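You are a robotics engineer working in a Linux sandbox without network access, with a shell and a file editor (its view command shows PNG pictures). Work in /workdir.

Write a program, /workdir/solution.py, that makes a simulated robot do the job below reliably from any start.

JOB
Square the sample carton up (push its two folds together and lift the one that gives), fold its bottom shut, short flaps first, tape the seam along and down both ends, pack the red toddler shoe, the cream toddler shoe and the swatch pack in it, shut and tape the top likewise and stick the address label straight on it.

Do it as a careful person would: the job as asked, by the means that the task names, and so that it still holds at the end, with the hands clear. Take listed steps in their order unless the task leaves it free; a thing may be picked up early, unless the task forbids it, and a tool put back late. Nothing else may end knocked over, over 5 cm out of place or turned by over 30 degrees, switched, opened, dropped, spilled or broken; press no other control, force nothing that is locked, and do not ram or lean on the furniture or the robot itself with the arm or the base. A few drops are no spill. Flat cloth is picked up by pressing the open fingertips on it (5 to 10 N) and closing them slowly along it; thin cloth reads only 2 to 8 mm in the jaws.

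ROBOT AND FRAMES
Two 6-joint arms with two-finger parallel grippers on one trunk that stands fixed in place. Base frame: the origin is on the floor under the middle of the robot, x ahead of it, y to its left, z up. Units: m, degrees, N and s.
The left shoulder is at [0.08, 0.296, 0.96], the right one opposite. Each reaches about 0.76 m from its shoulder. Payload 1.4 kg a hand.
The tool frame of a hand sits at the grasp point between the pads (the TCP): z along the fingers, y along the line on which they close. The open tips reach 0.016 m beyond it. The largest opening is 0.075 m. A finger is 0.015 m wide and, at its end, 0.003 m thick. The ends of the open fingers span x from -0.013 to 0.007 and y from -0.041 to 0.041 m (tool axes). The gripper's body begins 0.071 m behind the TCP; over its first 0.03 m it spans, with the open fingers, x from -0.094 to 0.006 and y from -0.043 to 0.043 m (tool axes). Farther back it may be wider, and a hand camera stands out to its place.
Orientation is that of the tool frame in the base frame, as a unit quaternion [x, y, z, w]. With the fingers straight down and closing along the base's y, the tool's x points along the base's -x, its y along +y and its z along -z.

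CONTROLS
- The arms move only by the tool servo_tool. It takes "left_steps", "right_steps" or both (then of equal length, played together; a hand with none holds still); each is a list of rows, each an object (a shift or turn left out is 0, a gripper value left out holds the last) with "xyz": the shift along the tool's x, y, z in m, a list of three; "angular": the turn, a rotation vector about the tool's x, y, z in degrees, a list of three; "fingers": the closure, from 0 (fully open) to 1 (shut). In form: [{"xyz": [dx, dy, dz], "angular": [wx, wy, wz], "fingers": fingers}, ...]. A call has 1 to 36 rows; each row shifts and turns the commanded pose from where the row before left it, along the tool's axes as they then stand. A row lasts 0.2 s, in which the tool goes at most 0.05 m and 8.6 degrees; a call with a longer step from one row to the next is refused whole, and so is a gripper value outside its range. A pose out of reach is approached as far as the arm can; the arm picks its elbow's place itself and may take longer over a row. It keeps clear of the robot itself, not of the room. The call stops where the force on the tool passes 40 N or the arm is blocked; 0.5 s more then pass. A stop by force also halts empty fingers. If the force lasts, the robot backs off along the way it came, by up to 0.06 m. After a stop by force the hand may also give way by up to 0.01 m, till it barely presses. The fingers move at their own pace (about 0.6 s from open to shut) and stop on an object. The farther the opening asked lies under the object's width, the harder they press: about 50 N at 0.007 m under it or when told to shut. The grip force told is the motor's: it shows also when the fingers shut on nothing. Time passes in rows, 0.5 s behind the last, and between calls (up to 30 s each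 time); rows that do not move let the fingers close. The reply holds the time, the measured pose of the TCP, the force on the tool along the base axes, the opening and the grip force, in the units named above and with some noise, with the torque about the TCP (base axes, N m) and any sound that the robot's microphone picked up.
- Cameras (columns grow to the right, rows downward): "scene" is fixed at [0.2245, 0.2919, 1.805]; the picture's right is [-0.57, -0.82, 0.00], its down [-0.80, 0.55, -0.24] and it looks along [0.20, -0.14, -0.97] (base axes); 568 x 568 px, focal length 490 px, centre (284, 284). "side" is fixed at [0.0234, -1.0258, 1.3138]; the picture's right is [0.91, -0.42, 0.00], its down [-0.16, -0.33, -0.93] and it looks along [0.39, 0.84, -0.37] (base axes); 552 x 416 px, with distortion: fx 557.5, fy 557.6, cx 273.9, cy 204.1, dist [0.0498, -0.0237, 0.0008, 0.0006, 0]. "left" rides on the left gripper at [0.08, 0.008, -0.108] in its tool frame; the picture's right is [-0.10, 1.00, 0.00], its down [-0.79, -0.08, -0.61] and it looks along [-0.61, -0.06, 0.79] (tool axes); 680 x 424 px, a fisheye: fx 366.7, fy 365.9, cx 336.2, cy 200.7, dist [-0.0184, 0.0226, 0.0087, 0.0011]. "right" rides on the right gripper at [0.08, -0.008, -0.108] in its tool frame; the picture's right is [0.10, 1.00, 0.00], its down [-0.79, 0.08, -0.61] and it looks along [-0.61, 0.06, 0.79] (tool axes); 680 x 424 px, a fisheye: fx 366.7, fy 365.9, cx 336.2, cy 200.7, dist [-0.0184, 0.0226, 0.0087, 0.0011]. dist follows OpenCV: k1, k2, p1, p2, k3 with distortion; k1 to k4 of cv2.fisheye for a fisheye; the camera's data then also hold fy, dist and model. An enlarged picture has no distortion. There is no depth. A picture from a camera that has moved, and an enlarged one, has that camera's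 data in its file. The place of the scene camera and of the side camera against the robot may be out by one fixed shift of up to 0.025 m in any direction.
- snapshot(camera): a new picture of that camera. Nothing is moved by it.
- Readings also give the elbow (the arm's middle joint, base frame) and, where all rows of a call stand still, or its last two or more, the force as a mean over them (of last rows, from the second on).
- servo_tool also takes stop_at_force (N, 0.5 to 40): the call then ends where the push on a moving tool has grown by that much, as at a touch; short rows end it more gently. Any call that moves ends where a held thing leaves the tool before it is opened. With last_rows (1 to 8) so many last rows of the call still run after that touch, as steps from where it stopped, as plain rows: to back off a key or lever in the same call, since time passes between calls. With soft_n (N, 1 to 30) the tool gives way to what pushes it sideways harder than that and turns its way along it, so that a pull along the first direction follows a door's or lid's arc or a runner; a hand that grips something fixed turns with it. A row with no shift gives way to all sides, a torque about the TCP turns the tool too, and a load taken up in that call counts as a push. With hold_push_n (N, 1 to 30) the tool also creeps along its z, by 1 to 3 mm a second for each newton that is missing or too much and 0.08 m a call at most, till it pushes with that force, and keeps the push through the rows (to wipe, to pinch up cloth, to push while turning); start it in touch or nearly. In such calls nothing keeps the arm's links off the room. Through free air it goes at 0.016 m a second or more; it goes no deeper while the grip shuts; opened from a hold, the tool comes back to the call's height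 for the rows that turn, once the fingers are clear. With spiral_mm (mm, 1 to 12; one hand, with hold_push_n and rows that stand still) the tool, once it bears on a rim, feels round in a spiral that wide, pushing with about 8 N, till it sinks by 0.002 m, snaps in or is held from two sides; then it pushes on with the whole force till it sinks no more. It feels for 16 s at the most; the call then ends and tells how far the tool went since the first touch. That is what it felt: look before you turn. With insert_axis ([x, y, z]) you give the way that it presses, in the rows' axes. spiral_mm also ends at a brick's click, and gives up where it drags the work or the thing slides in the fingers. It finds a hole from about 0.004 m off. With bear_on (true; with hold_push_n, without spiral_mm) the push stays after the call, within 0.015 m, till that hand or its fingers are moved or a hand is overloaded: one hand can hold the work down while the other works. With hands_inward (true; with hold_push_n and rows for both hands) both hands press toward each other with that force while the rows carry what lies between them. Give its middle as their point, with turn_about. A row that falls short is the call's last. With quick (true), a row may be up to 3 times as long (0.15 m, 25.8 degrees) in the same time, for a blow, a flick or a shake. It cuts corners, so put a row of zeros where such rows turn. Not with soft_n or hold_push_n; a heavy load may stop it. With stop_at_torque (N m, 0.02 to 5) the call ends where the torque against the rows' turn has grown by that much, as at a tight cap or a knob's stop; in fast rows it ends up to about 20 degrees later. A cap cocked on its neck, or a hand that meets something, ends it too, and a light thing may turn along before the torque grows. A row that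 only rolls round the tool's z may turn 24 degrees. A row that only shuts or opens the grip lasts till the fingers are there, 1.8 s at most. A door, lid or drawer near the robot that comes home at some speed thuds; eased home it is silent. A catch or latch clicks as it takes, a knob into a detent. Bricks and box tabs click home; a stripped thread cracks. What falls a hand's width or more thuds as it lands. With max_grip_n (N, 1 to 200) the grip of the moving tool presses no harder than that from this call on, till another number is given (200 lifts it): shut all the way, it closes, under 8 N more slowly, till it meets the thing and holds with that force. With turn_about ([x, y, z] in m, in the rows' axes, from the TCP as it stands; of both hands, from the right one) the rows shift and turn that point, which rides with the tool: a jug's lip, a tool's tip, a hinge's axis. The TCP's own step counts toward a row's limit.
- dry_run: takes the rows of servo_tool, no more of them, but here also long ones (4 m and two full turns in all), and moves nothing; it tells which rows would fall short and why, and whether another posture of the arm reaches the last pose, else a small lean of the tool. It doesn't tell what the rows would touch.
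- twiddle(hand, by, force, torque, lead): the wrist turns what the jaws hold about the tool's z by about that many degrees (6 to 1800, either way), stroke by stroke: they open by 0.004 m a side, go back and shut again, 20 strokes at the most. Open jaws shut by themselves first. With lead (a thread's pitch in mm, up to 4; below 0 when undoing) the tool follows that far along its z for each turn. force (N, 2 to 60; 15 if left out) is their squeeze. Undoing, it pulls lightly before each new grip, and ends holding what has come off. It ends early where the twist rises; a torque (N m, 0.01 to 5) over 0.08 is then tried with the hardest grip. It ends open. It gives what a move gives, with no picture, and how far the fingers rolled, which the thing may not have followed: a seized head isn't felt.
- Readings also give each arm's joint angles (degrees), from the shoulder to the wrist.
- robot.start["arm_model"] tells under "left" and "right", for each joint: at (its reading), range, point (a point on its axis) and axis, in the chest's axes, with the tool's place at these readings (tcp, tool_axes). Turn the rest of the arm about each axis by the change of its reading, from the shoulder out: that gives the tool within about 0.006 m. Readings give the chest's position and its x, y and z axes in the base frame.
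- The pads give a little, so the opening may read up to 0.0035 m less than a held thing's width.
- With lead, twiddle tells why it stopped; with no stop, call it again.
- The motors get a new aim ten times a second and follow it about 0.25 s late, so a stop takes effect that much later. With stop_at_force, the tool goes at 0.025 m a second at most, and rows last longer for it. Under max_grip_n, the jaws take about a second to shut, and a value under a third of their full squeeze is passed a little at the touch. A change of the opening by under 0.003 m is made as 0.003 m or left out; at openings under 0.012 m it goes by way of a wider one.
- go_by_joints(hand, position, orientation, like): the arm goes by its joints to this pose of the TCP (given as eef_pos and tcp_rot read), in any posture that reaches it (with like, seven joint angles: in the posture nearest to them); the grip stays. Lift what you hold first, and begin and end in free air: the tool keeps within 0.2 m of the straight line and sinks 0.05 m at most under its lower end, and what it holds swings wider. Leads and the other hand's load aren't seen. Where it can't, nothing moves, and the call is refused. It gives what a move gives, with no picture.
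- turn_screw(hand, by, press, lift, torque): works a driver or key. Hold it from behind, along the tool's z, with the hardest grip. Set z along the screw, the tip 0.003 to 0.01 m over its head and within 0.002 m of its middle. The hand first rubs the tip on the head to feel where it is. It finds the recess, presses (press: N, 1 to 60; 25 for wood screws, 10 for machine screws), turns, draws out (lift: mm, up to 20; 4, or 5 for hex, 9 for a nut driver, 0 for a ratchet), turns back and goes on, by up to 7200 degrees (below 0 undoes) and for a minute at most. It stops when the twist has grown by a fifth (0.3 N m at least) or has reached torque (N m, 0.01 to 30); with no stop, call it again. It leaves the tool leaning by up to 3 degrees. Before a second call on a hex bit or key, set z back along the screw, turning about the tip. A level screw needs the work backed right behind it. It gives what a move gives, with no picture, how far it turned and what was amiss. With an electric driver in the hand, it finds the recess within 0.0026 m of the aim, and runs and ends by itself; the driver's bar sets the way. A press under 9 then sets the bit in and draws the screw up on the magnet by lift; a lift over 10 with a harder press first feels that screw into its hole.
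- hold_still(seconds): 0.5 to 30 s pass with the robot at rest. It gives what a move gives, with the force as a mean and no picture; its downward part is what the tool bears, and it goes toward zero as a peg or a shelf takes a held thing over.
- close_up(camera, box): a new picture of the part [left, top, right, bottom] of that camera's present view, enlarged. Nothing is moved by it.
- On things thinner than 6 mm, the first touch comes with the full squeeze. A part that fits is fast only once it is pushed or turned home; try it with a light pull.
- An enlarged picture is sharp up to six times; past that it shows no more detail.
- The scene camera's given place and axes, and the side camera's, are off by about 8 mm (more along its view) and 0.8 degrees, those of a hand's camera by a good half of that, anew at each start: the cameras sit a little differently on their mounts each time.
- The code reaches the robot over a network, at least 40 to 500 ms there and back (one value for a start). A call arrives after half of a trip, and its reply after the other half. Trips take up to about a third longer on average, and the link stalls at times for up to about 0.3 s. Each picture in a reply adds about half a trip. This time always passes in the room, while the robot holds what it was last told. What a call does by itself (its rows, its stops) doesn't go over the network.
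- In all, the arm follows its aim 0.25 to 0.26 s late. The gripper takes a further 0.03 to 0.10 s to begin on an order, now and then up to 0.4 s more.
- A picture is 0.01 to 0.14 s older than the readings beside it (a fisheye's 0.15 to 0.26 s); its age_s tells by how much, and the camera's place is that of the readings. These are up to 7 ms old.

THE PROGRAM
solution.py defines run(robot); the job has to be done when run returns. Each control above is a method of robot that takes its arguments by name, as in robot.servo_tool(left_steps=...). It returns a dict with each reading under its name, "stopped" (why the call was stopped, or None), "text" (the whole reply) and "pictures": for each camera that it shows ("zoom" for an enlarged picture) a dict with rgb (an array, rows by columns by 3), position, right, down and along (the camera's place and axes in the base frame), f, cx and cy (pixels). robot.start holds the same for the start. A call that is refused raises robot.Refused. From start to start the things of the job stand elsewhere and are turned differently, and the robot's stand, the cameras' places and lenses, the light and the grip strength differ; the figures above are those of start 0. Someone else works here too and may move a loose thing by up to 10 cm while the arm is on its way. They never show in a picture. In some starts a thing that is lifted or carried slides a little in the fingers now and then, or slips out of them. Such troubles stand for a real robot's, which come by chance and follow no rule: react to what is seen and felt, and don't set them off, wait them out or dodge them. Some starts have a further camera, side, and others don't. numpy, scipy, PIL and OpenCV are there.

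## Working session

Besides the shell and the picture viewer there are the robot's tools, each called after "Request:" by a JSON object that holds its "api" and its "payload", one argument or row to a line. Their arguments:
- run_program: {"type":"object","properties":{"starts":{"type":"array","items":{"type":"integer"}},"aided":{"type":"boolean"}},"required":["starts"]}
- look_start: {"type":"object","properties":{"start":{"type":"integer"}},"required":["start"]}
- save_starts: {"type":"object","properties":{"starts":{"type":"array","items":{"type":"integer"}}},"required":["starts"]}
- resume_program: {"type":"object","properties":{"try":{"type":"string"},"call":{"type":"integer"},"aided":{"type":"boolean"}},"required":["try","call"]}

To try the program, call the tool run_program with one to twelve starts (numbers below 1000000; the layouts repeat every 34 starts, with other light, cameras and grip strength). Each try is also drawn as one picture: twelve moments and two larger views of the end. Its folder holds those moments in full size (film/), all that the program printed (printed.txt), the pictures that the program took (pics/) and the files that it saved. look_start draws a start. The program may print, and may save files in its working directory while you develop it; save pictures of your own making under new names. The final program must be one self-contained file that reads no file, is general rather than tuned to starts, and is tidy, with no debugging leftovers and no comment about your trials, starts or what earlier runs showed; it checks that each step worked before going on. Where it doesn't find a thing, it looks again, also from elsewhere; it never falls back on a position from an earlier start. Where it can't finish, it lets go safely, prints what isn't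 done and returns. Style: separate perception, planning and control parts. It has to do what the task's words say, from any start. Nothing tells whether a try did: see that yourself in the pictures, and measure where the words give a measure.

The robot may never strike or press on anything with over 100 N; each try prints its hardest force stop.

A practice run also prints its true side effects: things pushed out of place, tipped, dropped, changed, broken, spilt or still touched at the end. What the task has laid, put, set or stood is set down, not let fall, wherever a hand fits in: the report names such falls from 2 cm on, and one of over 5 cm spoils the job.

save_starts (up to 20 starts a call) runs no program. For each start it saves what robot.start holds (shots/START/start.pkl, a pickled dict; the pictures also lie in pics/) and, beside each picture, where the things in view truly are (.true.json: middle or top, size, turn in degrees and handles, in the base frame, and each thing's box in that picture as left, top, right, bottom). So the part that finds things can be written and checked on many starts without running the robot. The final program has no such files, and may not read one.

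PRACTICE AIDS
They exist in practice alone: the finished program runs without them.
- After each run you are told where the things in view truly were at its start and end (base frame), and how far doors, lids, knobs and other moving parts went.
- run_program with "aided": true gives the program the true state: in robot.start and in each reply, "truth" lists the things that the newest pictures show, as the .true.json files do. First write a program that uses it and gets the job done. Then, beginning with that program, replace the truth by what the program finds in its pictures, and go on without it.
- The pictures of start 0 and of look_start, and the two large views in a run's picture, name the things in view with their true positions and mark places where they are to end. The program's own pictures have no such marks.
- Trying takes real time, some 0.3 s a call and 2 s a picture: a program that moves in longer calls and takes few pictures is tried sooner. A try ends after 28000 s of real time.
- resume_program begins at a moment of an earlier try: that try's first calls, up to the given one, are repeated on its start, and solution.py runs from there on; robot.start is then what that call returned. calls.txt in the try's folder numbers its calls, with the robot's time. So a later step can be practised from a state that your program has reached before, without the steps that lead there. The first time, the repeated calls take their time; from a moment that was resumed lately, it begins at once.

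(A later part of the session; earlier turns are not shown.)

View /workdir/runs/093_start183/film.png

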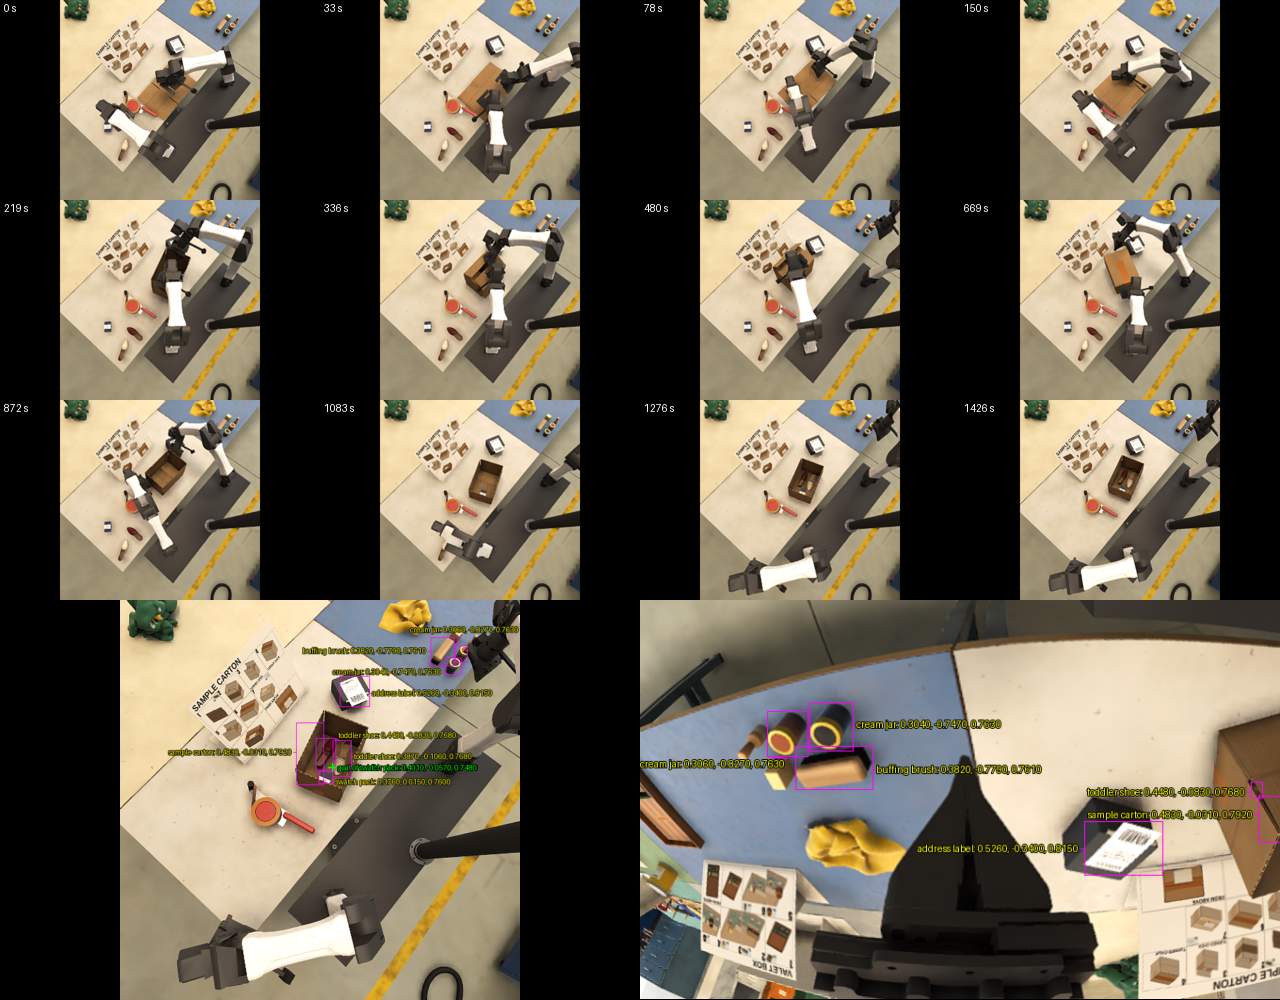

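```bash
cd /workdir && sed -n 1,560p src/e_job.py
```

```text
# ======================================================================================================
# JOB
# ======================================================================================================

FINDERS = {'gun': find_gun, 'label': find_label_on_feeder, 'red shoe': find_red_shoe, 'cream shoe': find_cream_shoe,
           'swatch pack': find_swatch}
SIGHTS = ((25, 30, 0), (0, 12, 0), (-5, 5, 45), (25, 10, 90), (5, 30, 90))
TRIES = 8
FLAP_BEGUN, FLAP_DOWN = 28, 40
ROLLER_SWAYS, GRASP_SWAYS = (0, 0.007, -0.007, 0.012, -0.012), (0, 0, 0.009, -0.009, 0.017, -0.017)


class GivenUp(Trouble):
    """A step has failed in all of its tries."""


def retried(step):
    """A step that is begun anew after a mishap."""
    def tries(job, *arguments):
        for mishaps in itertools.count():
            job.mishaps = mishaps
            try:
                return step(job, *arguments)
            except GivenUp:
                raise
            except Trouble as trouble:
                if mishaps == TRIES - 1:
                    raise GivenUp(trouble) from trouble
                print(f'Trying again: {trouble}.')
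            job.let_go()
            if job.carton:
                job.see_carton(job.carton, *job.hoped)

    return tries


def feasible(stroke, limit=2):
    if stroke.strain > limit:
        raise Trouble('the arms have no room for it')
    return stroke


def carry(phases, names, old, new):
    """Makes phases follow work that has gone from one place to another."""
    for name in names:
        phases[name] = {hand: [aim.carried(old, new) for aim in path] for hand, path in phases[name].items()}


class Missed(Trouble):
    """The fingers have shut on something of the wrong width."""


class Stubbed(Trouble):
    """A finger has come down on the thing that it was to pass."""


@dataclass
class Held:
    """A thing in a hand, with the phases that take it from its place and balls round it."""
    name: str
    hand: str
    phases: dict
    balls: np.ndarray


@dataclass
class Trim:
    """What a way is shifted by after it has gone amiss: to either side in turn, farther on, and higher up."""
    offsets: tuple
    sways: int = 0
    farther: float = 0.0
    higher: float = 0.0

    @property
    def aside(self):
        return self.offsets[self.sways % len(self.offsets)]


class Job:
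    def __init__(self, robot):
        self.arms, self.eyes = Arms(robot), Eyes(robot)
        self.bench = Bench((0, 1), {})
        self.carton = self.station = self.held = self.gun_home = None
        self.hoped, self.mishaps = [], 0
        self.flaps_free = self.strip_laid = self.gun_taken = False
        self.roller_trim, self.grasp_trim, self.label_bite = Trim(ROLLER_SWAYS), Trim(GRASP_SWAYS), 0.011

    def steps(self):
        return [('find the things', self.survey),
                ('square the carton up', self.square),
                ('stand it bottom up', self.stand_up),
                ('fold the short bottom flaps', partial(self.fold_short_flaps, 152)),
                ('fold the long bottom flaps', self.fold_long_flaps),
                ('tape the bottom', self.tape),
                ('lay the carton down', partial(self.tip, True)),
                ('stand it on its bottom', partial(self.tip, False)),
                ('pack the swatch pack', partial(self.pack, 'swatch pack', (0.081, 0))),
                ('turn the free end to the right', self.turn_round),
                ('pack the red shoe', partial(self.pack, 'red shoe', (0.041, 0.034))),
                ('pack the cream shoe', partial(self.pack, 'cream shoe', (0.041, -0.031))),
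                ('fold the short top flaps', partial(self.fold_short_flaps, 110)),
                ('fold the long top flaps', self.fold_long_flaps),
                ('tape the top', self.tape),
                ('stick the label on', self.stick_label),
                ('press the label down', self.press_label)]

    # --- Getting about ---

    def load(self, hand):
        return self.held.balls if self.held and self.held.hand == hand else NO_BALLS

    def balls(self, *hands):
        arms = self.arms
        return np.vstack([arm_balls(hand, arms.true_joints(hand), arms.opening(hand), self.load(hand)) for hand in hands or SIDE])

    def travel(self, goals):
        """Takes hands to their goals round all that stands in the way: together if they can, else one by one."""
        arms = self.arms
        carried = [self.held.name] if self.held and self.held.name != 'label' else []
        boxes = self.bench.boxes(*carried) + (self.carton.boxes() if self.carton else [UNSEEN_THINGS])

        def route(hand, other):
            goal = goals[hand]
            return find_route(hand, arms.true_joints(hand), inverse(hand, goal.tcp, goal.axes)[0].clip(JOINT_LOW, JOINT_HIGH),
                              max(goal.opening, arms.opening(hand)), self.load(hand), boxes, other)

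        def swept(hand, way):
            return arm_balls(hand, way, FULL_OPENING, self.load(hand))

        def aims(hand, way):
            """The fingers stay as they are until they are well away."""
            early = replace(goals[hand], opening=arms.aim[hand].opening)
            return [aim_of(hand, joints, early if index < len(way) / 2 else goals[hand]) for index, joints in enumerate(way)] + [goals[hand]]

        def follow(ways):
            every = 3 if max(np.abs(np.diff(way, axis=0)).max() for way in ways.values()) < 2.5 else 1
            arms.move({hand: aims(hand, way[every:-1:every]) for hand, way in ways.items()}, step=0.025 if self.held else 0.04, swing=8)

        if len(goals) == 2:
            ways = {hand: route(hand, NO_BALLS)[0] for hand in goals}
            first, second = (swept(*item) for item in ways.items())
            gaps = gap_between(first, second)
            out_of_step = np.r_[gap_between(first[3:], second[:-3]), gap_between(first[:-3], second[3:])]
            if min(*gaps, *out_of_step) > min(0.03, gaps[0] - 0.003, gaps[-1] - 0.003):
                return follow(ways)
        for hand in sorted(goals, key=lambda hand: -SIDE[hand] * (goals[hand].tcp - arms.pose(hand)[0])[1]):
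            follow({hand: route(hand, self.balls(of_hand(hand, 'right', 'left')))[0]})

    def stand_aside(self, *hands, swing=55):
        self.travel({hand: aside(hand, swing) for hand in hands or SIDE})

    def come(self, paths):
        self.travel({hand: path[0] for hand, path in paths.items()})
        if any(path[1:] for path in paths.values()):
            self.arms.move({hand: path[1:] or path for hand, path in paths.items()}, step=0.018)
        self.arms.settle(*paths)
        if any(np.linalg.norm(self.arms.lag(hand)) > 0.025 for hand in paths):
            raise Blocked('a hand does not get to its place')

    def ready(self, plan):
        """The stroke of a plan; the carton is first shifted if it overhangs the table or the arms have too little room."""
        def in_place():
            planned, overhang = plan(self.carton, self.bench), -self.bench.room_for(self.carton)[0]
            return replace(planned, strain=max(planned.strain, min(overhang / 0.025, 1.9)))

        stroke = in_place()
        for _ in range(2):
            better = stroke if stroke.sound else best_place(plan, self.carton, self.bench)
            if better.strain > stroke.strain - 0.15:
                break
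            self.shift(better.place)
            stroke = in_place()
        return feasible(stroke)

    def draw_back(self):
        """Both hands stop pushing and leave the work the way their fingers came."""
        def way_out(hand):
            aim, empty = self.arms.where(hand), not self.held or self.held.hand != hand
            if empty:
                aim = replace(aim, weight=0.0, opening=min(self.arms.opening(hand) + 0.008, FULL_OPENING))
            if isinstance(self.carton, Carton) and self.carton.upper == OPEN and self.carton.hollow().distance(aim.tcp) < -0.015:
                return [aim, aim.shifted(UP * (self.carton.rim + FLAP + 0.05 - aim.tcp[2]))]
            way = [aim.shifted(UP * up - aim.axes[:, 2] * back * empty) for up, back in ((0.004, 0.05), (0.04, 0.06))]
            return [aim] + [clear for clear in way if inverse(hand, clear.tcp, clear.axes)[1] > 0]

        with suppress(Blocked):
            self.arms.work({hand: way_out(hand) for hand in SIDE})

    def let_go(self):
        """Frees the hands after a mishap; what they still hold goes back to its place."""
        for _ in range(3):
            if self.held and not self.holds(self.held.name, self.held.hand):
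                self.held = None
            self.draw_back()
            with suppress(Blocked):
                if self.held:
                    self.put_back()
                return self.stand_aside()
        raise Trouble('the hands do not get free')

    # --- Looking ---

    def look(self, centre, radius):
        return self.eyes.zoom(centre, radius, self.balls())

    def hand_view(self, hand):
        return self.eyes.hand_view(hand, self.arms.pose(hand), self.arms.read_pose(hand))

    def see_carton(self, *states):
        """Finds the carton in one of these states, the first being the one expected."""
        self.carton = states[0]
        for swing, radius, least in ((None, 0.25, 0.86), (45, 0.28, 0.8), (85, 0.42, 0.62)):
            if swing:
                self.stand_aside(swing=swing)
            look = self.look(at_height(self.carton.centre, TABLE + 0.08), radius + 0.04 * isinstance(self.carton, FlatCarton))
            found = find_carton(look, *states, least=least)
            if found:
                fallen = isinstance(found, Carton) and found.lying and found.shear < -82
                self.carton, self.hoped = found.flattened() if fallen else found, []
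                return
        raise Trouble('the carton is not as it should be')

    def long_flap_angles(self):
        for swing in (None, 60, 95):
            if swing:
                self.stand_aside(swing=swing)
            look = self.look(self.carton.middle, 0.25)
            angles = [flap_angle(look, self.carton, way * self.carton.across) for way in (-1, 1)]
            if None not in angles:
                return angles
        raise Trouble('the flaps are not to be seen')

    def search(self, known):
        """Looks for a thing: where it was, then all over the table with the arms out of the way, then from the hands."""
        if known:
            yield self.look(known.centre, 0.2)
        for swing in (95, 60):
            self.stand_aside(swing=swing)
            if known:
                yield self.look(known.centre, 0.25)
            yield from (self.look(np.array([x, y, TABLE]), 0.3) for y in (0.42, 0.15, -0.12, -0.4) for x in (0.44, 0.68))
        spots = [np.array([x, y, TABLE]) for y in (0.42, 0.17, -0.4) for x in (0.33, 0.46, 0.6)]
        for spot in [known.centre] + spots if known else spots:
            stroke = plan_peek(spot, self.bench, self.carton.boxes())
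            if stroke.strain < 1:
                (hand,) = stroke.phases['come']
                self.come(stroke.phases['come'])
                yield self.eyes.from_above(self.hand_view(hand))

    def see_thing(self, name, looks=()):
        for look in itertools.chain(looks, self.search(self.bench.things.get(name))):
            found = FINDERS[name](look)
            if found:
                self.bench.things[name] = found
                return found
        raise Trouble(f'the {name} is nowhere to be seen')

    @retried
    def calibrate(self):
        arms, eyes = self.arms, self.eyes
        for swing in (70, 100):
            self.stand_aside(swing=swing)
            flat = find_flat_carton(eyes.overview(self.balls())) or find_flat_carton(self.look(np.array([0.45, -0.1, TABLE]), 0.4))
            if flat:
                break
        else:
            raise Trouble('the carton is nowhere to be seen')
        hand_looks = {hand: [] for hand in SIDE}
        for angles in SIGHTS:
            stroke = plan_sight(flat, self.bench, *angles)
            with suppress(Blocked):
                if stroke.strain < 1.5:
                    self.come(stroke.phases['come'])
                    for hand in SIDE:
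                        hand_looks[hand].append((eyes.as_read(hand), arms.joints(hand)))
        if len(hand_looks['left']) < 3:
            raise Trouble('the hands do not get a sight of the carton')
        self.stand_aside(swing=95)
        scene_look = self.look(flat.centre, 0.29)
        still = find_carton(scene_look, flat)
        if not still or np.linalg.norm(still.centre - flat.centre) > 0.012:
            raise Trouble('the carton has moved')
        calibration = Calibration(still, scene_look, hand_looks)
        if calibration.solve() < 0.55:
            raise Trouble('the cameras disagree about the carton')
        arms.correct(calibration.arm_error)
        eyes.scene_error, eyes.mount_error = calibration.scene_error, calibration.mount_error
        self.carton = calibration.flat

    def survey(self):
        self.calibrate()
        self.bench.edge = find_table_edge(self.eyes.overview(self.balls()))
        looks = [self.look(np.array([0.46, y, TABLE]), 0.28) for y in (0.32, -0.38)]
        for name in FINDERS:
            self.see_thing(name, looks)
        self.gun_home = self.bench.things['gun']

    # --- Taking things ---

    def holds(self, name, hand):
        least, most = self.bench.things[name].GRIPPED
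        return least < self.arms.opening(hand) < most

    def grasp(self, name, phases, widest=FULL_OPENING):
        arms, (hand,) = self.arms, phases['grasp']
        self.come(phases['reach'])
        arms.move(phases['grasp'], step=0.01)
        if np.linalg.norm(arms.lag(hand)) > 0.014:
            raise Stubbed(f'the fingers do not get round the {name}')
        arms.settle(hand)
        self.pinch(name, phases, widest)

    def pinch(self, name, phases, widest=FULL_OPENING):
        arms, (hand,) = self.arms, phases['grasp']
        arms.grip(hand, 0, self.bench.things[name].SQUEEZE)
        arms.wait(0.5)
        if not self.holds(name, hand) or arms.opening(hand) > widest:
            self.release(phases)
            raise Missed(f'the fingers missed the {name}')

    def lift(self, held, paths, step=0.012):
        self.held = held
        self.arms.work(paths, step)
        if not self.holds(held.name, held.hand):
            raise Trouble(f'the {held.name} slipped out')

    def open_hand(self, hand, opening):
        self.arms.relieve(hand)
        self.arms.grip(hand, opening)
        self.held = None

    def release(self, phases):
        """Opens the fingers and takes the hand back the way that it came for a thing."""
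        (hand,) = phases['grasp']
        way = (phases['reach'][hand] + phases['grasp'][hand])[::-1]
        self.open_hand(hand, way[0].opening)
        self.arms.move({hand: way[1:]}, step=0.02)

    def put_back(self):
        hand, phases = self.held.hand, self.held.phases
        self.come({hand: phases['lift'][hand][::-1]})
        self.arms.work({hand: [replace(phases['grasp'][hand][-1], opening=0)]}, 0.006)
        self.release(phases)

    # --- Moving the carton ---

    def handle(self, stroke):
        """Plays a stroke that needs no feeling, and looks at what came of it."""
        come, *work, go = stroke.phases.values()
        self.come(come)
        self.hoped = [stroke.result]
        for paths in work:
            self.arms.work(paths)
        self.arms.move(go, step=0.02)
        self.see_carton(stroke.result, self.carton)

    def drag(self, stroke):
        """Slides the flat carton; the hands lead by as much as its friction holds them back."""
        def led(hand, aim):
            """No hand is sent much lower than it has got, for the carton may lie on something."""
            return aim.shifted(lead[hand] + UP * max(arms.point(hand)[2] - 0.015 - aim.point[2], 0))

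        arms, lead, flat = self.arms, {hand: ZERO for hand in SIDE}, stroke.result
        self.come(stroke.phases['come'])
        self.hoped = [flat] if isinstance(self.carton, FlatCarton) else [flat.opened(40), flat.opened(20), flat]
        for aims in zip(*stroke.phases['pull'].values()):
            arms.work({hand: [led(hand, aim)] for hand, aim in zip(SIDE, aims)}, 0.007)
            for hand, aim in zip(SIDE, aims):
                lead[hand] = at_height(lead[hand] + 0.7 * (aim.point - arms.point(hand)), 0).clip(-0.045, 0.045)
        rise = stroke.phases['go']['left'][0].point - stroke.phases['pull']['left'][-1].point
        arms.work({hand: [arms.where(hand), arms.where(hand).shifted(rise)] for hand in SIDE})
        self.carton = self.hoped[0]
        self.stand_aside()
        self.see_carton(*self.hoped)

    @retried
    def shift(self, goal):
        """Brings the carton as close to the goal as the hands can."""
        def distance(carton):
            carton = carton.flattened() if flat else carton
            return math.hypot((goal.heading - carton.heading) / 7, np.linalg.norm((goal.centre - carton.centre)[:2]) / 0.016)

        flat = isinstance(goal, FlatCarton)
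        for _ in range(7):
            if distance(self.carton) < 1:
                return
            stroke = (plan_drag if flat else plan_shift)(self.carton, self.bench, goal)
            if distance(stroke.result) > distance(self.carton) - 0.5:
                return
            (self.drag if flat else self.handle)(stroke)

    def turn_round(self):
        heading = self.carton.heading + 180
        for liked in (self.carton.centre, self.station.centre, self.station.centre - AHEAD * 0.04):
            self.shift(replace(self.carton, centre=turning_spot(liked, self.bench), heading=heading))
            if abs(self.carton.heading - heading) < 60:
                self.carton = self.carton.moved(0, 0, -180)
                return
        raise Trouble('the carton does not turn round')

    @retried
    def stand_up(self):
        arms = self.arms
        beside_gun = np.array([0.4, self.bench.things['gun'].centre[1] - 0.25, TABLE])
        self.station = plan_tape(Carton(beside_gun, -85, SHUT), self.bench, movable=True).place
        if isinstance(self.carton, FlatCarton) or self.carton.lying:
            self.square()
            stroke = feasible(plan_stand(self.carton, self.bench, self.station), 3)
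            phases, (hand,) = stroke.phases, stroke.phases['come']
            self.stand_aside(of_hand(hand, 'right', 'left'))
            self.hoped = [stroke.result, replace(self.carton, shear=-40)]
            self.come(phases['come'])
            if arms.lag(hand)[2] < -0.008:
                raise Trouble('a finger rests on the flap')
            arms.move(phases['grasp'], step=0.01)
            arms.settle(hand)
            arms.work(phases['hook'], 0.008)
            arms.grip(hand, 0, 25)
            if arms.opening(hand) < 0.0015:
                arms.move({hand: (phases['come'][hand] + phases['grasp'][hand])[::-1]})
                raise Trouble('the fingers missed the flap')
            arms.work(phases['swing'])
            arms.grip(hand, 0.03)
            arms.work(phases['set'], 0.006)
            arms.move(phases['go'], step=0.015)
            self.see_carton(*self.hoped, self.carton)
        if isinstance(self.carton, FlatCarton) or self.carton.lying:
            raise Trouble('the carton did not stand up')

    @retried
    def tip(self, lying):
        if self.carton.lying != lying:
            self.handle(self.ready(partial(plan_tip, goal=self.station)))
        if self.carton.lying != lying:
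            raise Trouble('the carton did not turn over')

    # --- Folding ---

    @retried
    def square(self):
        arms = self.arms
        if isinstance(self.carton, Carton) and abs(self.carton.shear) < 15:
            return
        stroke = self.ready(plan_square)
        phases, along = stroke.phases, self.carton.along
        felt = {hand: ZERO for hand in SIDE}
        self.hoped = [stroke.result] + [replace(stroke.result, shear=shear) for shear in (-45, -65)]

        def work(paths, step=0.012, effort=1):
            arms.work({hand: [aim.shifted(felt[hand], push=aim.push * effort) for aim in path] for hand, path in paths.items()}, step)

        def closing():
            """How much the hands still lack of their way toward each other."""
            return (arms.lag('left') - arms.lag('right')) @ along

        if isinstance(self.carton, FlatCarton):
            self.come(phases['come'])
            work(phases['touch'], 0.005)
            if any(arms.lag(hand)[2] < -0.015 for hand in SIDE):
                raise Trouble('a fingertip does not get down beside its fold')
            work(phases['close'], 0.005)
            felt = {hand: -along * (arms.lag(hand) @ along) - UP * arms.lag(hand)[2].clip(-0.005, 0.005) for hand in SIDE}
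            if abs((felt['left'] - felt['right']) @ along) > 0.022:
                raise Trouble('the fingertips missed the folds')
            work(phases['lift'], 0.005)
            lifted = closing()
            if lifted < -0.04:
                raise Trouble('the fingertips lost the folds')
            work(phases['press'])
            work(phases['raise'])
            for effort in (1, 1.4, 1.9):
                work({hand: path[-1:] for hand, path in phases['raise'].items()}, effort=effort)
                if -0.045 < closing() < lifted + 0.0055 - 0.009 * (effort - 1):
                    break
            else:
                work({hand: [replace(path[-1], push=path[-1].push * share) for share in (1, 0)] for hand, path in phases['close'].items()})
                raise Trouble('the fold did not give')
            work(phases['open'], effort=effort)
            work(phases['regrip'])
        else:
            self.come({hand: [path[-1].shifted(UP * up) for up in (0.1, 0.003)] for hand, path in phases['regrip'].items()})
        for name in ('erect', 'bear', 'yield', 'overbend'):
            work(phases[name], 0.02 if name == 'yield' else 0.012)
        arms.wait(14)
        work(phases['ease'])
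        arms.move(phases['go'])
        self.see_carton(*self.hoped, self.carton)
        if isinstance(self.carton, FlatCarton) or abs(self.carton.shear) > 15:
            raise Trouble('the carton is not square')

    def push_flaps(self, name, paths):
        (self.come if name.startswith('come') else self.arms.work)(paths)
        if any(np.linalg.norm(self.arms.lag(hand)) > (0.015 if name in ('come', 'hold') else 0.028) for hand in paths):
            raise Trouble('a flap does not go down')

    def hope_for_flaps(self, short, near, far):
        """After a mishap, either long flap may or may not have been folded."""
        outcomes = itertools.product(*({old, new} for old, new in zip(self.carton.upper[1:], (near, far))))
        self.hoped = [replace(self.carton, upper=(short, *long)) for long in outcomes]

    def fold(self, stroke):
        """Folds flaps and keeps them down for a while, so that they spring back less."""
        arms = self.arms
        *work, (_, ease), (_, go) = stroke.phases.items()
        self.hope_for_flaps(*stroke.result.upper)
        for phase in work:
            self.push_flaps(*phase)
        arms.wait(14)
        arms.work(ease)
        arms.move(go, step=0.02)
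        self.see_carton(stroke.result)

    @retried
    def fold_short_flaps(self, bend):
        """Both at once; after a mishap, one at a time."""
        backings = SIDE if self.mishaps else [None]
        if self.carton.upper == self.carton.lower == OPEN:
            self.handle(plan_bend(self.carton, self.bench))
        for backing in backings:
            self.fold(self.ready(partial(plan_short_flaps, bend=bend, backing=backing)))

    def straddle(self):
        """Folds one long flap after the other. The first draws the carton along, so it is looked at again in between."""
        stroke = self.ready(plan_straddle)
        phases = stroke.phases
        self.hope_for_flaps(*SPRUNG)
        for name in ('come', 'hold', 'work', 'leave'):
            self.push_flaps(name, phases.pop(name))
        drawn = replace(self.carton.moved(*-0.014 * self.carton.across[:2]), upper=(90, 0, 57))
        self.stand_aside('right', swing=30)
        self.carton = find_carton(self.look(drawn.middle, 0.25), drawn, least=0.8, most_hidden=0.45) or drawn
        carry(phases, set(phases) - {'yield'}, stroke.place, self.carton)
        self.fold(Stroke(phases, result=replace(self.carton, upper=SPRUNG)))

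    @retried
    def fold_long_flaps(self):
        """Till both stay so far down that a hand from above will shut them."""
        short, *long = self.carton.upper
        if self.mishaps or any(long):
            long = self.long_flap_angles()
            self.see_carton(replace(self.carton, upper=(short, *long)))
        if min(long) > FLAP_DOWN:
            return
        if max(long) > FLAP_BEGUN:
            self.fold(self.ready(plan_second_flap))
        elif short < 85 or self.mishaps:
            self.straddle()
        else:
            self.fold(self.ready(plan_long_flaps))
        if min(self.long_flap_angles()) <= FLAP_DOWN:
            raise Trouble('a long flap stands up again')

    # --- Taping ---

    def tape(self):
        """Two strips that overlap in the middle of the seam, each running down one end."""
        self.flaps_free = True
        self.tape_left_half()
        self.tidy_gun()
```

```bash
cd /workdir && cat dev/h.py && grep -n "^def \|^class \|^    def " src/c_planning.py | awk -F'[(:]' '{printf "%s:%s; ", $1, $2}'
```

```text
# ---------------- dev harness ----------------
import sys as _sys, pickle as _pk, time as _time, traceback as _tb, os as _os
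np.set_printoptions(precision=3, suppress=True, linewidth=200)
_logf = None
_print = print
def _p(*a):
    _print(*a, file=_logf, flush=True)
def _print2(*a):
    _p('!!', *a); _print(*a)
class _Rec:
    def __init__(s, robot, calls):
        s._r = robot; s.Refused = robot.Refused; s._f = open('log.pkl', 'wb'); s.calls = calls; s.start = robot.start; s.T = {}; s.fresh = set(); s.npic = 0; s.time = 0
        s._note(robot.start); _pk.dump(('start', {'call': calls}, s._code(robot.start)), s._f)
    def _note(s, r):
        s.time = r.get('time', s.time); s.fresh = set()
        for t in r.get('truth') or []:
            n = t['name']
            if n == 'toddler shoe': n = 'red shoe' if t['size'][2] < 0.0445 else 'cream shoe'
            n = n.replace('sample carton ', ''); s.T[n] = t; s.fresh.add(n)
    @staticmethod
    def _code(r): return {**r, 'pictures': {k: {**p, 'rgb': cv2.imencode('.png', np.asarray(p['rgb'], np.uint8))[1]} for k, p in r.get('pictures', {}).items()}}
    def __getattr__(s, name):
        def call(**kw):
            r = getattr(s._r, name)(**kw); s.calls += 1; s._note(r); _pk.dump((name, kw, s._code(r)), s._f); s._f.flush()
            if r.get('pictures'): _p('   pic', s.calls, name, kw['camera'])
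            return r
        return call
def _true_carton(T, fresh):
    th = [abs(o - T[k]['now']) for k, o in (('right wall', 0), ('left wall', 0), ('back wall', 180)) if k in fresh]
    def fit(t):
        c, s = cos_sin(t); u = np.array([c, 0, s]); n = np.array([-s, 0, c]); A = []; B = []
        mid = {'front': np.zeros(3), 'left': np.array([-.12, 0, .0018]) + .085 * u + .0018 * n, 'right': np.array([.12, 0, .0018]) + .085 * u - .0018 * n, 'back': .17 * u + [0, 0, .0036]}
        for k, m in mid.items():
            if k + ' wall' in fresh: A.append(m); B.append(T[k + ' wall']['centre'])
            for e, sg in (('bottom', -1), ('top', 1)):
                if f'{k} {e} flap' in fresh: A.append(m + LEFTWARD * sg * (.0505 if k in ('front', 'back') else .0468)); B.append(T[f'{k} {e} flap']['pivot'])
        if len(A) < 3 or np.linalg.svd(np.array(A) - np.mean(A, 0))[1][1] < .02: return None
        A = np.array(A); B = np.array(B); R, e = Rotation.align_vectors(B - B.mean(0), A - A.mean(0)); R = R.as_matrix()
        return e, B.mean(0) + R @ (.085 * u + [0, 0, .0018] - A.mean(0)), R, t
    return fit(th[0] if th else 90)
def _mm(v): return '[' + ' '.join('%d' % round(x * 1000) for x in v) + ']'
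def _state(r):
    c = _true_carton(r.T, r.fresh); g = lambda k: '%d' % r.T[k]['now'] if k in r.fresh else '-'
    return ('c%s h%d t%d w%d ' % (_mm(c[1]), heading_of(c[2][:, 0]), math.degrees(math.asin(np.clip(c[2][2, 1], -1, 1))), c[3]) if c else '') + ' '.join(e[0] + ':' + ','.join(g(f'{k} {e} flap') for k in ('left', 'right', 'front', 'back')) for e in ('bottom', 'top'))
_TRUE = {'gun': ('red tape gun', Gun, 0, 360), 'label': ('address label', Label, -90, 360), 'red shoe': ('red shoe', Shoe, 0, 180), 'cream shoe': ('cream shoe', Shoe, 0, 180), 'swatch pack': ('swatch pack', Swatch, 0, 180)}
def _held(r, job):
    k = job.held and _TRUE[job.held.name][0]
    if k not in r.fresh: return ''
    tcp, R = job.arms.pose(job.held.hand); t = r.T[k]
    return 'H%s' % _mm((t['centre'] - tcp) @ R) + (' y%d t%d' % (t['yaw'], t['tilt']) if job.held.name != 'gun' else '')
def _hook(r, job):
    G = globals(); move = Arms.move
    def move2(self, paths, *a, **k):
        f = _sys._getframe(1); tag = []
        while f and len(tag) < 3:
            if isinstance(f.f_locals.get('self'), Job) or f.f_code.co_name == 'settle': tag.append(f.f_code.co_name)
            ph = f.f_locals.get('phases') or getattr(f.f_locals.get('stroke'), 'phases', None)
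            if isinstance(ph, dict):
                tag += [n.upper() for n, p in ph.items() if p is paths or n == f.f_locals.get('name')]; break
            f = f.f_back
        try: move(self, paths, *a, **k)
        finally:
            _p('%3d %4ds %-24s' % (r.calls, r.time, '.'.join(tag)), ' '.join('%s%s%s' % (h[0], _mm(self.lag(h)), 'f%d' % np.linalg.norm(self.aim[h].push) if self.aim[h].push.any() else '') for h in paths), _state(r), _held(r, job), ' '.join(w for w in self.heard.replace(',', ' ').split() if w.isalpha()))
    Arms.move = move2
    grip = Arms.grip
    def grip2(self, hand, opening, *a):
        if SHOTS and not opening: r.snapshot(camera=hand)
        if SHOTS and opening and job.held: r.snapshot(camera=hand)
        grip(self, hand, opening, *a); tcp, R = self.pose(hand)
        n = min((n for n in r.T if n in [v[0] for v in _TRUE.values()]), key=lambda n: np.linalg.norm(tcp - r.T[n]['centre']), default=None)
        _p('%3d grip %s %.3f -> %.4f' % (r.calls, hand, opening, self.opening(hand)), n and (n, n in r.fresh, 'in tool', _mm((r.T[n]['centre'] - tcp) @ R), 'at', _mm(r.T[n]['centre']), r.T[n]['yaw'], r.T[n]['tilt']))
    Arms.grip = grip2
    def diff(tag, f, t, per):
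        bad = f is None or t is not None and (np.linalg.norm((f.centre - t.centre)[:2]) > .014 or abs(wrap(f.heading - t.heading, per)) > 8)
        _p('   SEE', tag, 'NONE' if f is None else '%s %.1f' % (_mm(f.centre[:2]), f.heading), 'err %s %.1f' % (_mm((f.centre - t.centre)[:2]), wrap(f.heading - t.heading, per)) if f and t else '', 'shear %.0f' % f.shear if getattr(f, 'shear', 0) else '', 'BAD' * bool(bad and f))
        return bad
    li = Look.__init__; seef = open('see.pkl', 'wb')
    def li2(self, view, white, balls=()): li(self, view, white, balls); self.args = white, balls, r.calls
    Look.__init__ = li2
    def rec(name, look, args, f, t):
        d = lambda o: o and (type(o).__name__, vars(o))
        _pk.dump((name, look.view.origin, look.view.axes, *look.args, [d(a) for a in args], d(f), d(t)), seef); seef.flush()
    def finder(name, fn):
        def find(look):
            f = fn(look); k, C, o, per = _TRUE[name]; t = C(np.array(r.T[k]['centre']), r.T[k]['yaw'] + o) if k in r.T else None
            rec(name, look, (), f, t)
            if name == 'gun' and (f and f.cant or k in r.fresh and r.T[k]['tilt']): _p('   CANT', f and f.cant, 'true', k in r.fresh and (r.T[k]['tilt'], r.T[k]['centre'], r.T[k]['yaw'], r.T[k]['handles'][0][2]))
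            if t and not f and not (look.view.shows(look.view.project(t.centre)) and look.at(look.hidden, [t.centre])[0] < .5): return f
            return t if diff(name, f, t, per) and HELP and t else f
        return find
    for n in FINDERS: FINDERS[n] = finder(n, FINDERS[n])
    fc = G['find_carton']
    def fc2(look, e, *a, **k):
        t0 = _time.process_time(); f = fc(look, e, *a, **k); c = _true_carton(r.T, r.fresh)
        a = (e, *a); e = f or e; t = c and replace(e, centre=c[1], heading=e.heading + wrap(heading_of(c[2][:, 0]) - e.heading, 180))
        rec('carton', look, a, f, t); free = look.hidden[look.view.silhouette(e.boxes())].mean() < .05
        return t if diff('carton %.1fs' % (_time.process_time() - t0), f, t, 180) and HELP and t and (f or free) else f
    G['find_carton'] = fc2
    fl = G['find_label_on_carton']; ib = G['is_background']
    def fl2(look, e):
        f, c = fl(look, e); k = r.T['address label']; t = Label(np.array(k['centre']), k['yaw'] - 90); rec('label over', look, (e,), f, t); tc = _true_carton(r.T, set(r.T))
        diff('label over %s z%d t%d dh %s true dh %.1f' % (_mm((t.centre - c.centre)[:2] @ c.axes[:2, :2]), (t.centre[2] - c.top) * 1000, k['tilt'], f and round(f.heading - c.heading, 1), wrap(t.heading - heading_of(tc[2][:, 0]), 180)), f, t, 180); return f, c
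    G['find_label_on_carton'] = fl2
    fh = G['find_held_gun']
    def fh2(look, m, a):
        d, s = fh(look, m, a); _p('   HELD droop %.1f slide %.1f' % (d, s @ a[:, 2] * 1000)); _pk.dump(('held', look.view.origin, look.view.axes, *look.args, m, a, vars(job.carton)), seef); seef.flush(); return d, s
    G['find_held_gun'] = fh2
    def ib2(views):
        a, b = (cv2.getRectSubPix(v.rgb, (15, 9), v.project(p).tolist()).mean((0, 1)) + 4 for v, p in views); _p('   BG', views[0][0].project(views[0][1]).round(), (b / a).round(2)); return ib(views)
    G['is_background'] = ib2
    take = Job.lift
    def take2(self, *a):
        take(self, *a)
        if SHOTS: r.snapshot(camera=self.held.hand)
    Job.lift = take2
    ready = Job.ready
    def ready2(self, plan):
        s = ready(self, plan); _p('   PLAN strain %.2f' % s.strain); return s
    Job.ready = ready2
    fr = G['find_route']
    def fr2(*a):
        t0 = _time.process_time(); w = fr(*a)
        if w[1] > .002: _p('   ROUTE', a[0], 'fails by %.3f %.1fs' % (w[1], _time.process_time() - t0))
        return w
    G['find_route'] = fr2
    solve = Calibration.solve
    def solve2(self):
        a = solve(self); c = _true_carton(r.T, r.fresh); _p('   CAL %.2f' % a, _mm(self.scene_error[0]), {h: (o.round(1), _mm(s)) for h, (o, s) in self.arm_error.items()}, c and _mm((self.flat.centre - c[1])[:2])); return a
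    Calibration.solve = solve2
_CLASSES = {n: c for n, c in list(globals().items()) if isinstance(c, type) and c.__module__ == __name__}
def _blank_job():
    G = globals(); A, E = Arms, Eyes; G['Arms'] = G['Eyes'] = lambda r: None
    j = Job(None); G['Arms'], G['Eyes'] = A, E; return j
def run(robot):
    global _logf
    _logf = open('trace.txt', 'w'); r = _Rec(robot, int(RES[1]) if RES else 0); first = 0
    class P(_pk.Pickler):
        def persistent_id(s, o): return 'robot' if o is r else o.__name__ if isinstance(o, type) and _CLASSES.get(o.__name__) is o else None
    class U(_pk.Unpickler):
        def persistent_load(s, i): return r if i == 'robot' else _CLASSES[i]
    if RES: first, job, r.T = U(open(f'/workdir/runs/{RES[0]}/ck{RES[1]}.pkl', 'rb')).load()
    else: job = Job(r)
    for k in ('carton', 'station'):
        c = getattr(job, k)
        if isinstance(c, Carton) and len(c.upper) == 2: setattr(job, k, replace(c, upper=c.upper + c.upper[1:], lower=c.lower + c.lower[1:]))
    for k, v in vars(Job(r) if not RES else _blank_job()).items(): vars(job).setdefault(k, v)
    vars(job.roller_trim).setdefault('offsets', ROLLER_SWAYS); vars(job.grasp_trim).setdefault('offsets', GRASP_SWAYS)
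    globals()['TRIES'] = TRIES if RETRY else 1; globals()['print'] = _print2; _hook(r, job); t0 = _time.time()
    for i, (name, step) in list(enumerate(job.steps()))[first:STOP]:
        job.arms.reading = {k: v for k, v in job.arms.reading.items() if k != 'pictures'}; job.eyes.scene.rgb = job.eyes.scene.rgb[..., :0]
        P(open(f'ck{r.calls}.pkl', 'wb')).dump((i, job, r.T)); _p(f'=== {i} {name} (call {r.calls}, real {_time.time() - t0:.0f}s)')
        try: step()
        except Exception as e:
            _p(_tb.format_exc()[-900:] if not isinstance(e, Trouble) else 'TROUBLE %s' % e); print('FAILED', i, name, repr(e)[:200]); r.snapshot(camera='scene'); return
    print('done', r.time)
24:def arm_balls; 39:def balls_at; 44:def gap_to_boxes; 48:def gap_between; 53:def gap_to_robot_and_table; 60:class Bench; 66:    def beyond_edge; 69:    def boxes; 74:    def room_for; 85:class Stroke; 102:    def sound; 105:    def reaches; 109:    def tracks; 119:    def strains; 134:def tune; 144:    def stroke_for; 157:def cheapest; 161:def best_place; 163:    def rated; 177:def find_route; 183:    def gaps; 190:    def rate; 213:def aim_of; 218:def aside; 223:def hand_axes; 229:def both; 233:def of_hand; 239:def line_of_sight; 243:def plan_peek; 247:    def build; 254:def plan_sight; 256:    def build; 271:def plan_drag; 275:    def build; 294:def plan_square; 298:    def build; 360:def plan_stand; 362:    def build; 395:def plan_tip; 397:    def build; 424:def plan_shift; 426:    def build; 462:def turning_spot; 466:    def lacks; 480:def plan_bend; 482:    def build; 498:def plan_short_flaps; 501:    def build; 521:def long_flap_aim; 530:def plan_long_flaps; 532:    def build; 546:def second_flap_stroke; 551:    def aim; 555:    def bear; 570:def plan_second_flap; 574:def astride_aim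; 589:def plan_straddle; 592:    def build; 620:class Hold; 626:    def at; 632:    def grip; 636:    def pose; 640:    def bearing; 643:    def balls; 647:    def aim; 656:def gun_aim; 661:def gun_phases; 662:    def aim; 668:def plan_carry_gun; 673:    def build; 699:def plan_fetch_gun; 709:def tape_phases; 713:    def holder; 716:    def roller; 742:def plan_tape; 744:    def build; 756:def plan_draw_near; 760:    def build; 775:def plan_pack; 778:    def build; 815:def label_on; 819:def press_aim; 823:def plan_label; 828:    def build; 857:def plan_press_label; 859:    def build; 
```

```bash
cd /workdir && sed -n 1,236p src/c_planning.py
```

```text
# ======================================================================================================
# PLANNING
# ======================================================================================================

# --- Room for the arms ---

FINGER_BALLS = np.array([(x, side * y, z, radius) for x, y, z, radius in (
    (-0.003, 0, 0.008, 0.005), (0, 0.002, -0.02, 0.006), (-0.035, 0.003, -0.02, 0.006),
    (-0.002, 0.008, -0.055, 0.01), (-0.065, 0.008, -0.055, 0.01)) for side in (1, -1)])
HAND_BALLS = np.array([(x, y, -0.087, 0.016) for x in (-0.08, -0.044, -0.008) for y in (-0.029, 0.029)]
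                      + [(-0.044, 0, -0.13, 0.033), (-0.044, 0, -0.17, 0.04), (0.04, 0, -0.122, 0.012), (0.092, 0, -0.124, 0.024)])
LINK_RADII = (0.038, 0.048, 0.042, 0.04, 0.044, 0.075, 0.05, 0.05, 0.045, 0.042, 0.042)
NO_BALLS = np.zeros((0, 4))
TRUNK = Box(np.array([0, 0, 0.66]), EYE, (0.165, 0.435, 0.205))
MAST = Box(np.array([-0.06, 0, 1.3]), EYE, (0.056, 0.056, 0.5))
ROUND_TRUNK = replace(TRUNK, half=(0.185, 0.45, 0.225))
SHOULDERS = np.array([(0.08, 0.3 * side, z, 0.064) for side in (1, -1) for z in (0.88, 0.92, 0.96)])
UNSEEN_THINGS = Box(np.array([0.55, 0, TABLE]), EYE, (0.35, 0.7, 0.08))
JOINT_MARGIN, CLEARANCE = 7, 0.014
FINGERS_DOWN = np.array([[0, -1, 0], [-1, 0, 0], [0, 0, -1.0]])


def arm_balls(hand, joints, opening, load=NO_BALLS):
    """Balls (x, y, z, radius) round an arm, from its fingertips to its shoulder, and round what it holds."""
    tcp, axes, elbow, forearm_end = forward(hand, joints)
    local = np.vstack([FINGER_BALLS, HAND_BALLS, load])
    spread = np.r_[np.resize((0.5, -0.5), len(FINGER_BALLS)), np.zeros(len(local) - len(FINGER_BALLS))][:, None] * LEFTWARD
    tool = tcp[..., None, :] + (local[:, :3] + np.asarray(opening)[..., None, None] * spread) @ np.swapaxes(axes, -1, -2)
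    wrist, swing = tcp - axes @ WRIST_TO_TCP, turn(UP, -SIDE[hand] * np.asarray(joints)[..., 0])[..., 1]
    links = [wrist + np.cross(wrist - forearm_end, swing) * 0.73]
    links += [elbow + (forearm_end - elbow) * share + np.cross(forearm_end - elbow, swing) * bulge
              for share, bulge in ((1, 0), (0.8, 0.03), (0.6, 0.06), (0.4, 0.07), (0.19, 0.11), (0, 0))]
    links += [elbow + (arm_base(hand) - elbow) * share for share in (0.25, 0.5, 0.75, 1)]
    centres = np.concatenate([tool, np.stack(links, -2)], -2)
    return np.concatenate([centres, np.broadcast_to(np.r_[local[:, 3], LINK_RADII], centres.shape[:-1])[..., None]], -1)


def balls_at(hand, aims):
    joints, _ = inverse(hand, np.array([aim.tcp for aim in aims]), np.array([aim.axes for aim in aims]))
    return arm_balls(hand, joints, [aim.opening for aim in aims])


def gap_to_boxes(balls, boxes):
    return np.min([(box.distance(balls[..., :3]) - balls[..., 3]).min(-1) for box in boxes] + [np.ones(balls.shape[:-2])], axis=0)


def gap_between(first, second):
    apart = np.linalg.norm(first[..., :, None, :3] - second[..., None, :, :3], axis=-1)
    return (apart - first[..., :, None, 3] - second[..., None, :, 3]).min((-1, -2), initial=1)


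def gap_to_robot_and_table(balls):
    outer = balls[..., len(FINGER_BALLS):-9, :]
    return np.min([(outer[..., 2] - outer[..., 3]).min(-1) - TABLE, gap_to_boxes(balls[..., :-9, :], [TRUNK]), gap_to_boxes(balls, [MAST]),
                   gap_between(balls[..., :-8, :], SHOULDERS), gap_between(balls[..., :-9, :], balls[..., -4:, :]) - 0.015], axis=0)


@dataclass
class Bench:
    """What stands on the table, the table's front edge as (slope, offset), and how deep its middle is free."""
    edge: tuple
    things: dict
    depth: float = 0.42

    def beyond_edge(self, points):
        return points[..., 0] - np.polyval(self.edge, points[..., 1])

    def boxes(self, *but):
        slope, offset = self.edge
        back = Placed(np.array([offset, 0, TABLE]), -heading_of((1, slope))).block((self.depth, 1), (-0.3, 0.1), 0, 0.15)
        return [back] + [box for name, thing in self.things.items() if name not in but for box in thing.boxes()]

    def room_for(self, carton):
        """How far the carton keeps from the other things, and its footing from the table's edge."""
        flat = isinstance(carton, FlatCarton)
        length, width = (carton.HALF, HEIGHT / 2) if flat else (LENGTH / 2, HEIGHT / 2 if carton.lying else WIDTH / 2)
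        footing = carton.block((-length, length), (-width, width), 0, 0).corners()
        width += FLAP * (flat or carton.lying)
        outline = edge_points([carton.block((-length, length), (-width, width), 0.02, 0.02 if flat else Label.FEEDER_HEIGHT)])
        return [self.beyond_edge(footing).min(), min(box.distance(outline).min() for box in self.boxes()) + (0.006 if flat else -0.01)]


@dataclass
class Stroke:
    """The phases of a piece of work, each with the hands' paths.

    All of a hand but its first `bare` balls keeps off the boxes of the `work`, with a margin that is smaller by `snug`.
    """
    phases: dict
    work: list = ()
    bare: int = len(FINGER_BALLS)
    snug: float = 0.0
    load: np.ndarray = field(default_factory=NO_BALLS.copy)
    gaps: list = ()
    result: object = None
    place: object = None
    strain: float = 0.0
    cost: float = 0.0

    @property
    def sound(self):
        return self.strain < 0.8

    def reaches(self, *names):
        """Whether these phases keep clear of the arms' limits."""
        return all(inverse(hand, aim.tcp, aim.axes)[1] > 2 for name in names for hand, path in self.phases[name].items() for aim in path)

    def tracks(self):
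        """Each hand's aims through all phases, in step."""
        tracks = {hand: [] for paths in self.phases.values() for hand in paths}
        for paths in self.phases.values():
            count = max(len(path) for path in paths.values())
            for hand, track in tracks.items():
                path = paths.get(hand) or track[-1:] or next(later[hand][:1] for later in self.phases.values() if hand in later)
                track += path + path[-1:] * (count - len(path))
        return tracks

    def strains(self, boxes):
        """For each aim and each limit: 0 while the margin is kept, 1 at the limit."""
        slacks, gaps, arms = [], [self.gaps], []
        for hand, track in self.tracks().items():
            joints, slack = inverse(hand, np.array([aim.tcp for aim in track]), np.array([aim.axes for aim in track]))
            balls = arm_balls(hand, joints, [aim.opening for aim in track], self.load if hand == 'left' else NO_BALLS)
            own = np.concatenate([balls[:, :len(FINGER_BALLS) + len(HAND_BALLS)], balls[:, -len(LINK_RADII):]], axis=1)
            slacks.append(slack)
            gaps += [gap_to_boxes(own, boxes), gap_to_boxes(own[:, self.bare:], self.work) + self.snug, gap_to_robot_and_table(own)]
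            arms.append(balls)
        if len(arms) == 2:
            gaps.append(gap_between(*arms) - 0.004)
        return np.concatenate([1 - np.concatenate(slacks) / JOINT_MARGIN, 1 - np.concatenate(gaps) / CLEARANCE]).clip(0)


def tune(build, place, bench, movable=False, but=(), **ranges):
    """The stroke build(place, **values) that best keeps its margins.

    Each range is (low, liked, high) or (low, liked, high, weight). With `movable`, the place is sought too.
    """
    if movable:
        ranges.update(dx=(-0.15, 0, 0.15), dy=(-0.15, 0, 0.15), turned=(-50, 0, 50))
    low, liked, high, weight = np.array([(*span, 1)[:4] for span in ranges.values()], float).T
    boxes = bench.boxes(*but)

    def stroke_for(x):
        values = dict(zip(ranges, low + x * (high - low)))
        spot = place.moved(values.pop('dx'), values.pop('dy'), values.pop('turned')) if movable else place
        stroke = build(spot, **values)
        return replace(stroke, place=spot, gaps=[*stroke.gaps, *(bench.room_for(spot) if movable else ())])

    start = np.clip((liked - low) / (high - low), 0.005, 0.995)
    best = least_squares(lambda x: np.r_[stroke_for(x).strains(boxes), weight * (x - start)], start,
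                         bounds=(0, 1), max_nfev=22, ftol=0.01, xtol=0.002)
    stroke = stroke_for(best.x)
    return replace(stroke, strain=stroke.strains(boxes).max(), cost=best.cost)


def cheapest(strokes):
    return min(strokes, key=lambda stroke: stroke.cost)


def best_place(plan, carton, bench):
    """Where the carton should stand for a plan and can be brought to, with the stroke that goes with it."""
    def rated(heading, ahead=0.0):
        stroke = plan(carton.moved(ahead, 0, wrap(heading - carton.heading)), bench, movable=True)
        way = np.r_[(stroke.place.centre - carton.centre)[:2], stroke.place.heading - carton.heading]
        rooms = np.array([bench.room_for(carton.moved(*way * share))[1] for share in np.linspace(0, 1, 7)])
        squeeze = max(min(rooms[0], CLEARANCE) - rooms.min(), 0) / CLEARANCE
        return replace(stroke, cost=stroke.cost + np.sum((way / (0.3, 0.3, 70)) ** 2) + 3 * squeeze ** 2)

    best = cheapest(map(rated, (np.clip(carton.heading, -100, -80), -115, -62)))
    for ahead, heading in itertools.product((0.02, -0.03), (-80, -103, -70)):
        if best.strain > 0.6:
            best = cheapest([best, rated(heading, ahead)])
    return best


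def find_route(hand, start, goal, opening, load, boxes, other):
    """A way in joint angles that keeps off the boxes and the other arm's balls, and by how much it fails to."""
    shares = np.linspace(0, 1, 31)
    blend = np.array([np.interp(shares, (0, 1 / 3, 2 / 3, 1), row) for row in np.eye(4)]).T
    reach = np.array([1, 1, 0.8, 0.6, 0.5, 0.4])

    def gaps(joints):
        balls = arm_balls(hand, joints, opening, load)
        return np.min([gap_to_boxes(balls[..., :-4, :], boxes), gap_between(balls, other), gap_to_robot_and_table(balls),
                       balls[..., 0, 2] - TABLE, np.linalg.norm((balls[..., -10, :3] - arm_base(hand))[..., :2], axis=-1) - 0.08], axis=0)

    ends = gaps(np.array([start, goal])) - 0.002

    def rate(knots):
        ways = blend @ knots
        away = [np.linalg.norm((ways - end) * reach, axis=-1) for end in (start, goal)]
        found, tcps = gaps(ways), forward(hand, ways)[0]
        lack = (np.minimum(np.minimum(ends[0] + away[0] / 1500, ends[1] + away[1] / 1500), 0.025) - found).clip(0)
        length = np.linalg.norm(np.diff(knots, axis=1) * reach, axis=(1, 2)) + 200 * np.linalg.norm(np.diff(tcps, axis=1), axis=-1).sum(-1)
        return (lack * (1000 + 3e5 * lack)).sum(-1) + length, lack.max(-1), (min(0.004, *ends) - found.min(-1)).clip(0)

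    random = np.random.default_rng(0)
    straight = np.linspace(start, goal, 4)
    tcps, axes, _, _ = forward(hand, straight)
    tries = np.repeat(straight[None], 7, axis=0)
    tries[1:, 1:3] = [inverse(hand, np.linspace(tcps[0], tcps[3], 4) + UP * lift, axes)[0][1:3] for lift in np.linspace(0, 0.2, 6)]
    for spread in (12, 25, 40, 12, 40, 25, 12, 6, 25, 12, 6, 3, 0):
        tries[1:, 1:3] = tries[1:, 1:3].clip(JOINT_LOW + (30, 50, 5, 5, 5, 5), JOINT_HIGH - (60, 5, 5, 5, 5, 5))
        costs, lacks, fails = rate(tries)
        best = costs.argmin()
        if lacks[best] < 0.004 and len(tries) == 7 or not spread:
            return blend @ tries[best], fails[best]
        tries = straight + (tries[best] - straight) * np.r_[1, random.uniform(0.6, 1.1, 29)][:, None, None]
        tries[1:, 1:3] += spread * (random.normal(size=(29, 1, 6)) + random.normal(size=(29, 2, 6)) / 2) * random.uniform(size=(29, 1, 6))


def aim_of(hand, joints, like):
    tcp, axes, _, _ = forward(hand, joints)
    return replace(like, point=tcp + axes @ like.at, axes=axes)


def aside(hand, swing):
    """The hand drawn back beside its shoulder, swung outward by so much."""
    return aim_of(hand, np.array([-swing, -8, 100, 76, 90, -40]), Aim(ZERO, EYE))


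def hand_axes(place, hand, pitch=0.0, lean=0.0, roll=0.0):
    """Fingers down at the work: pitched away from the robot, the hand leant to its own side, its camera rolled outward."""
    side = SIDE[hand]
    return place.axes @ turn(AHEAD, pitch) @ turn(LEFTWARD, -side * lean) @ yaw(-side * roll) @ FINGERS_DOWN


def both(aim, *keys, hands=tuple(SIDE)):
    return {hand: [aim(hand, *key) for key in keys] for hand in hands}


def of_hand(hand, left, right):
    return left if hand == 'left' else right
```

```bash
cd /workdir && ls runs/093_start183 && wc -l runs/093_start183/calls.txt && sed -n 1,3p runs/093_start183/calls.txt | cut -c1-400 && grep -n "stopped" runs/093_start183/calls.txt | cut -c1-420 | head -12
```

```text
calls.txt
film
film.png
pics
printed.txt
solution.py
520 runs/093_start183/calls.txt
1 7.2 s servo_tool
2 7.3 s snapshot
3 15.0 s servo_tool
```

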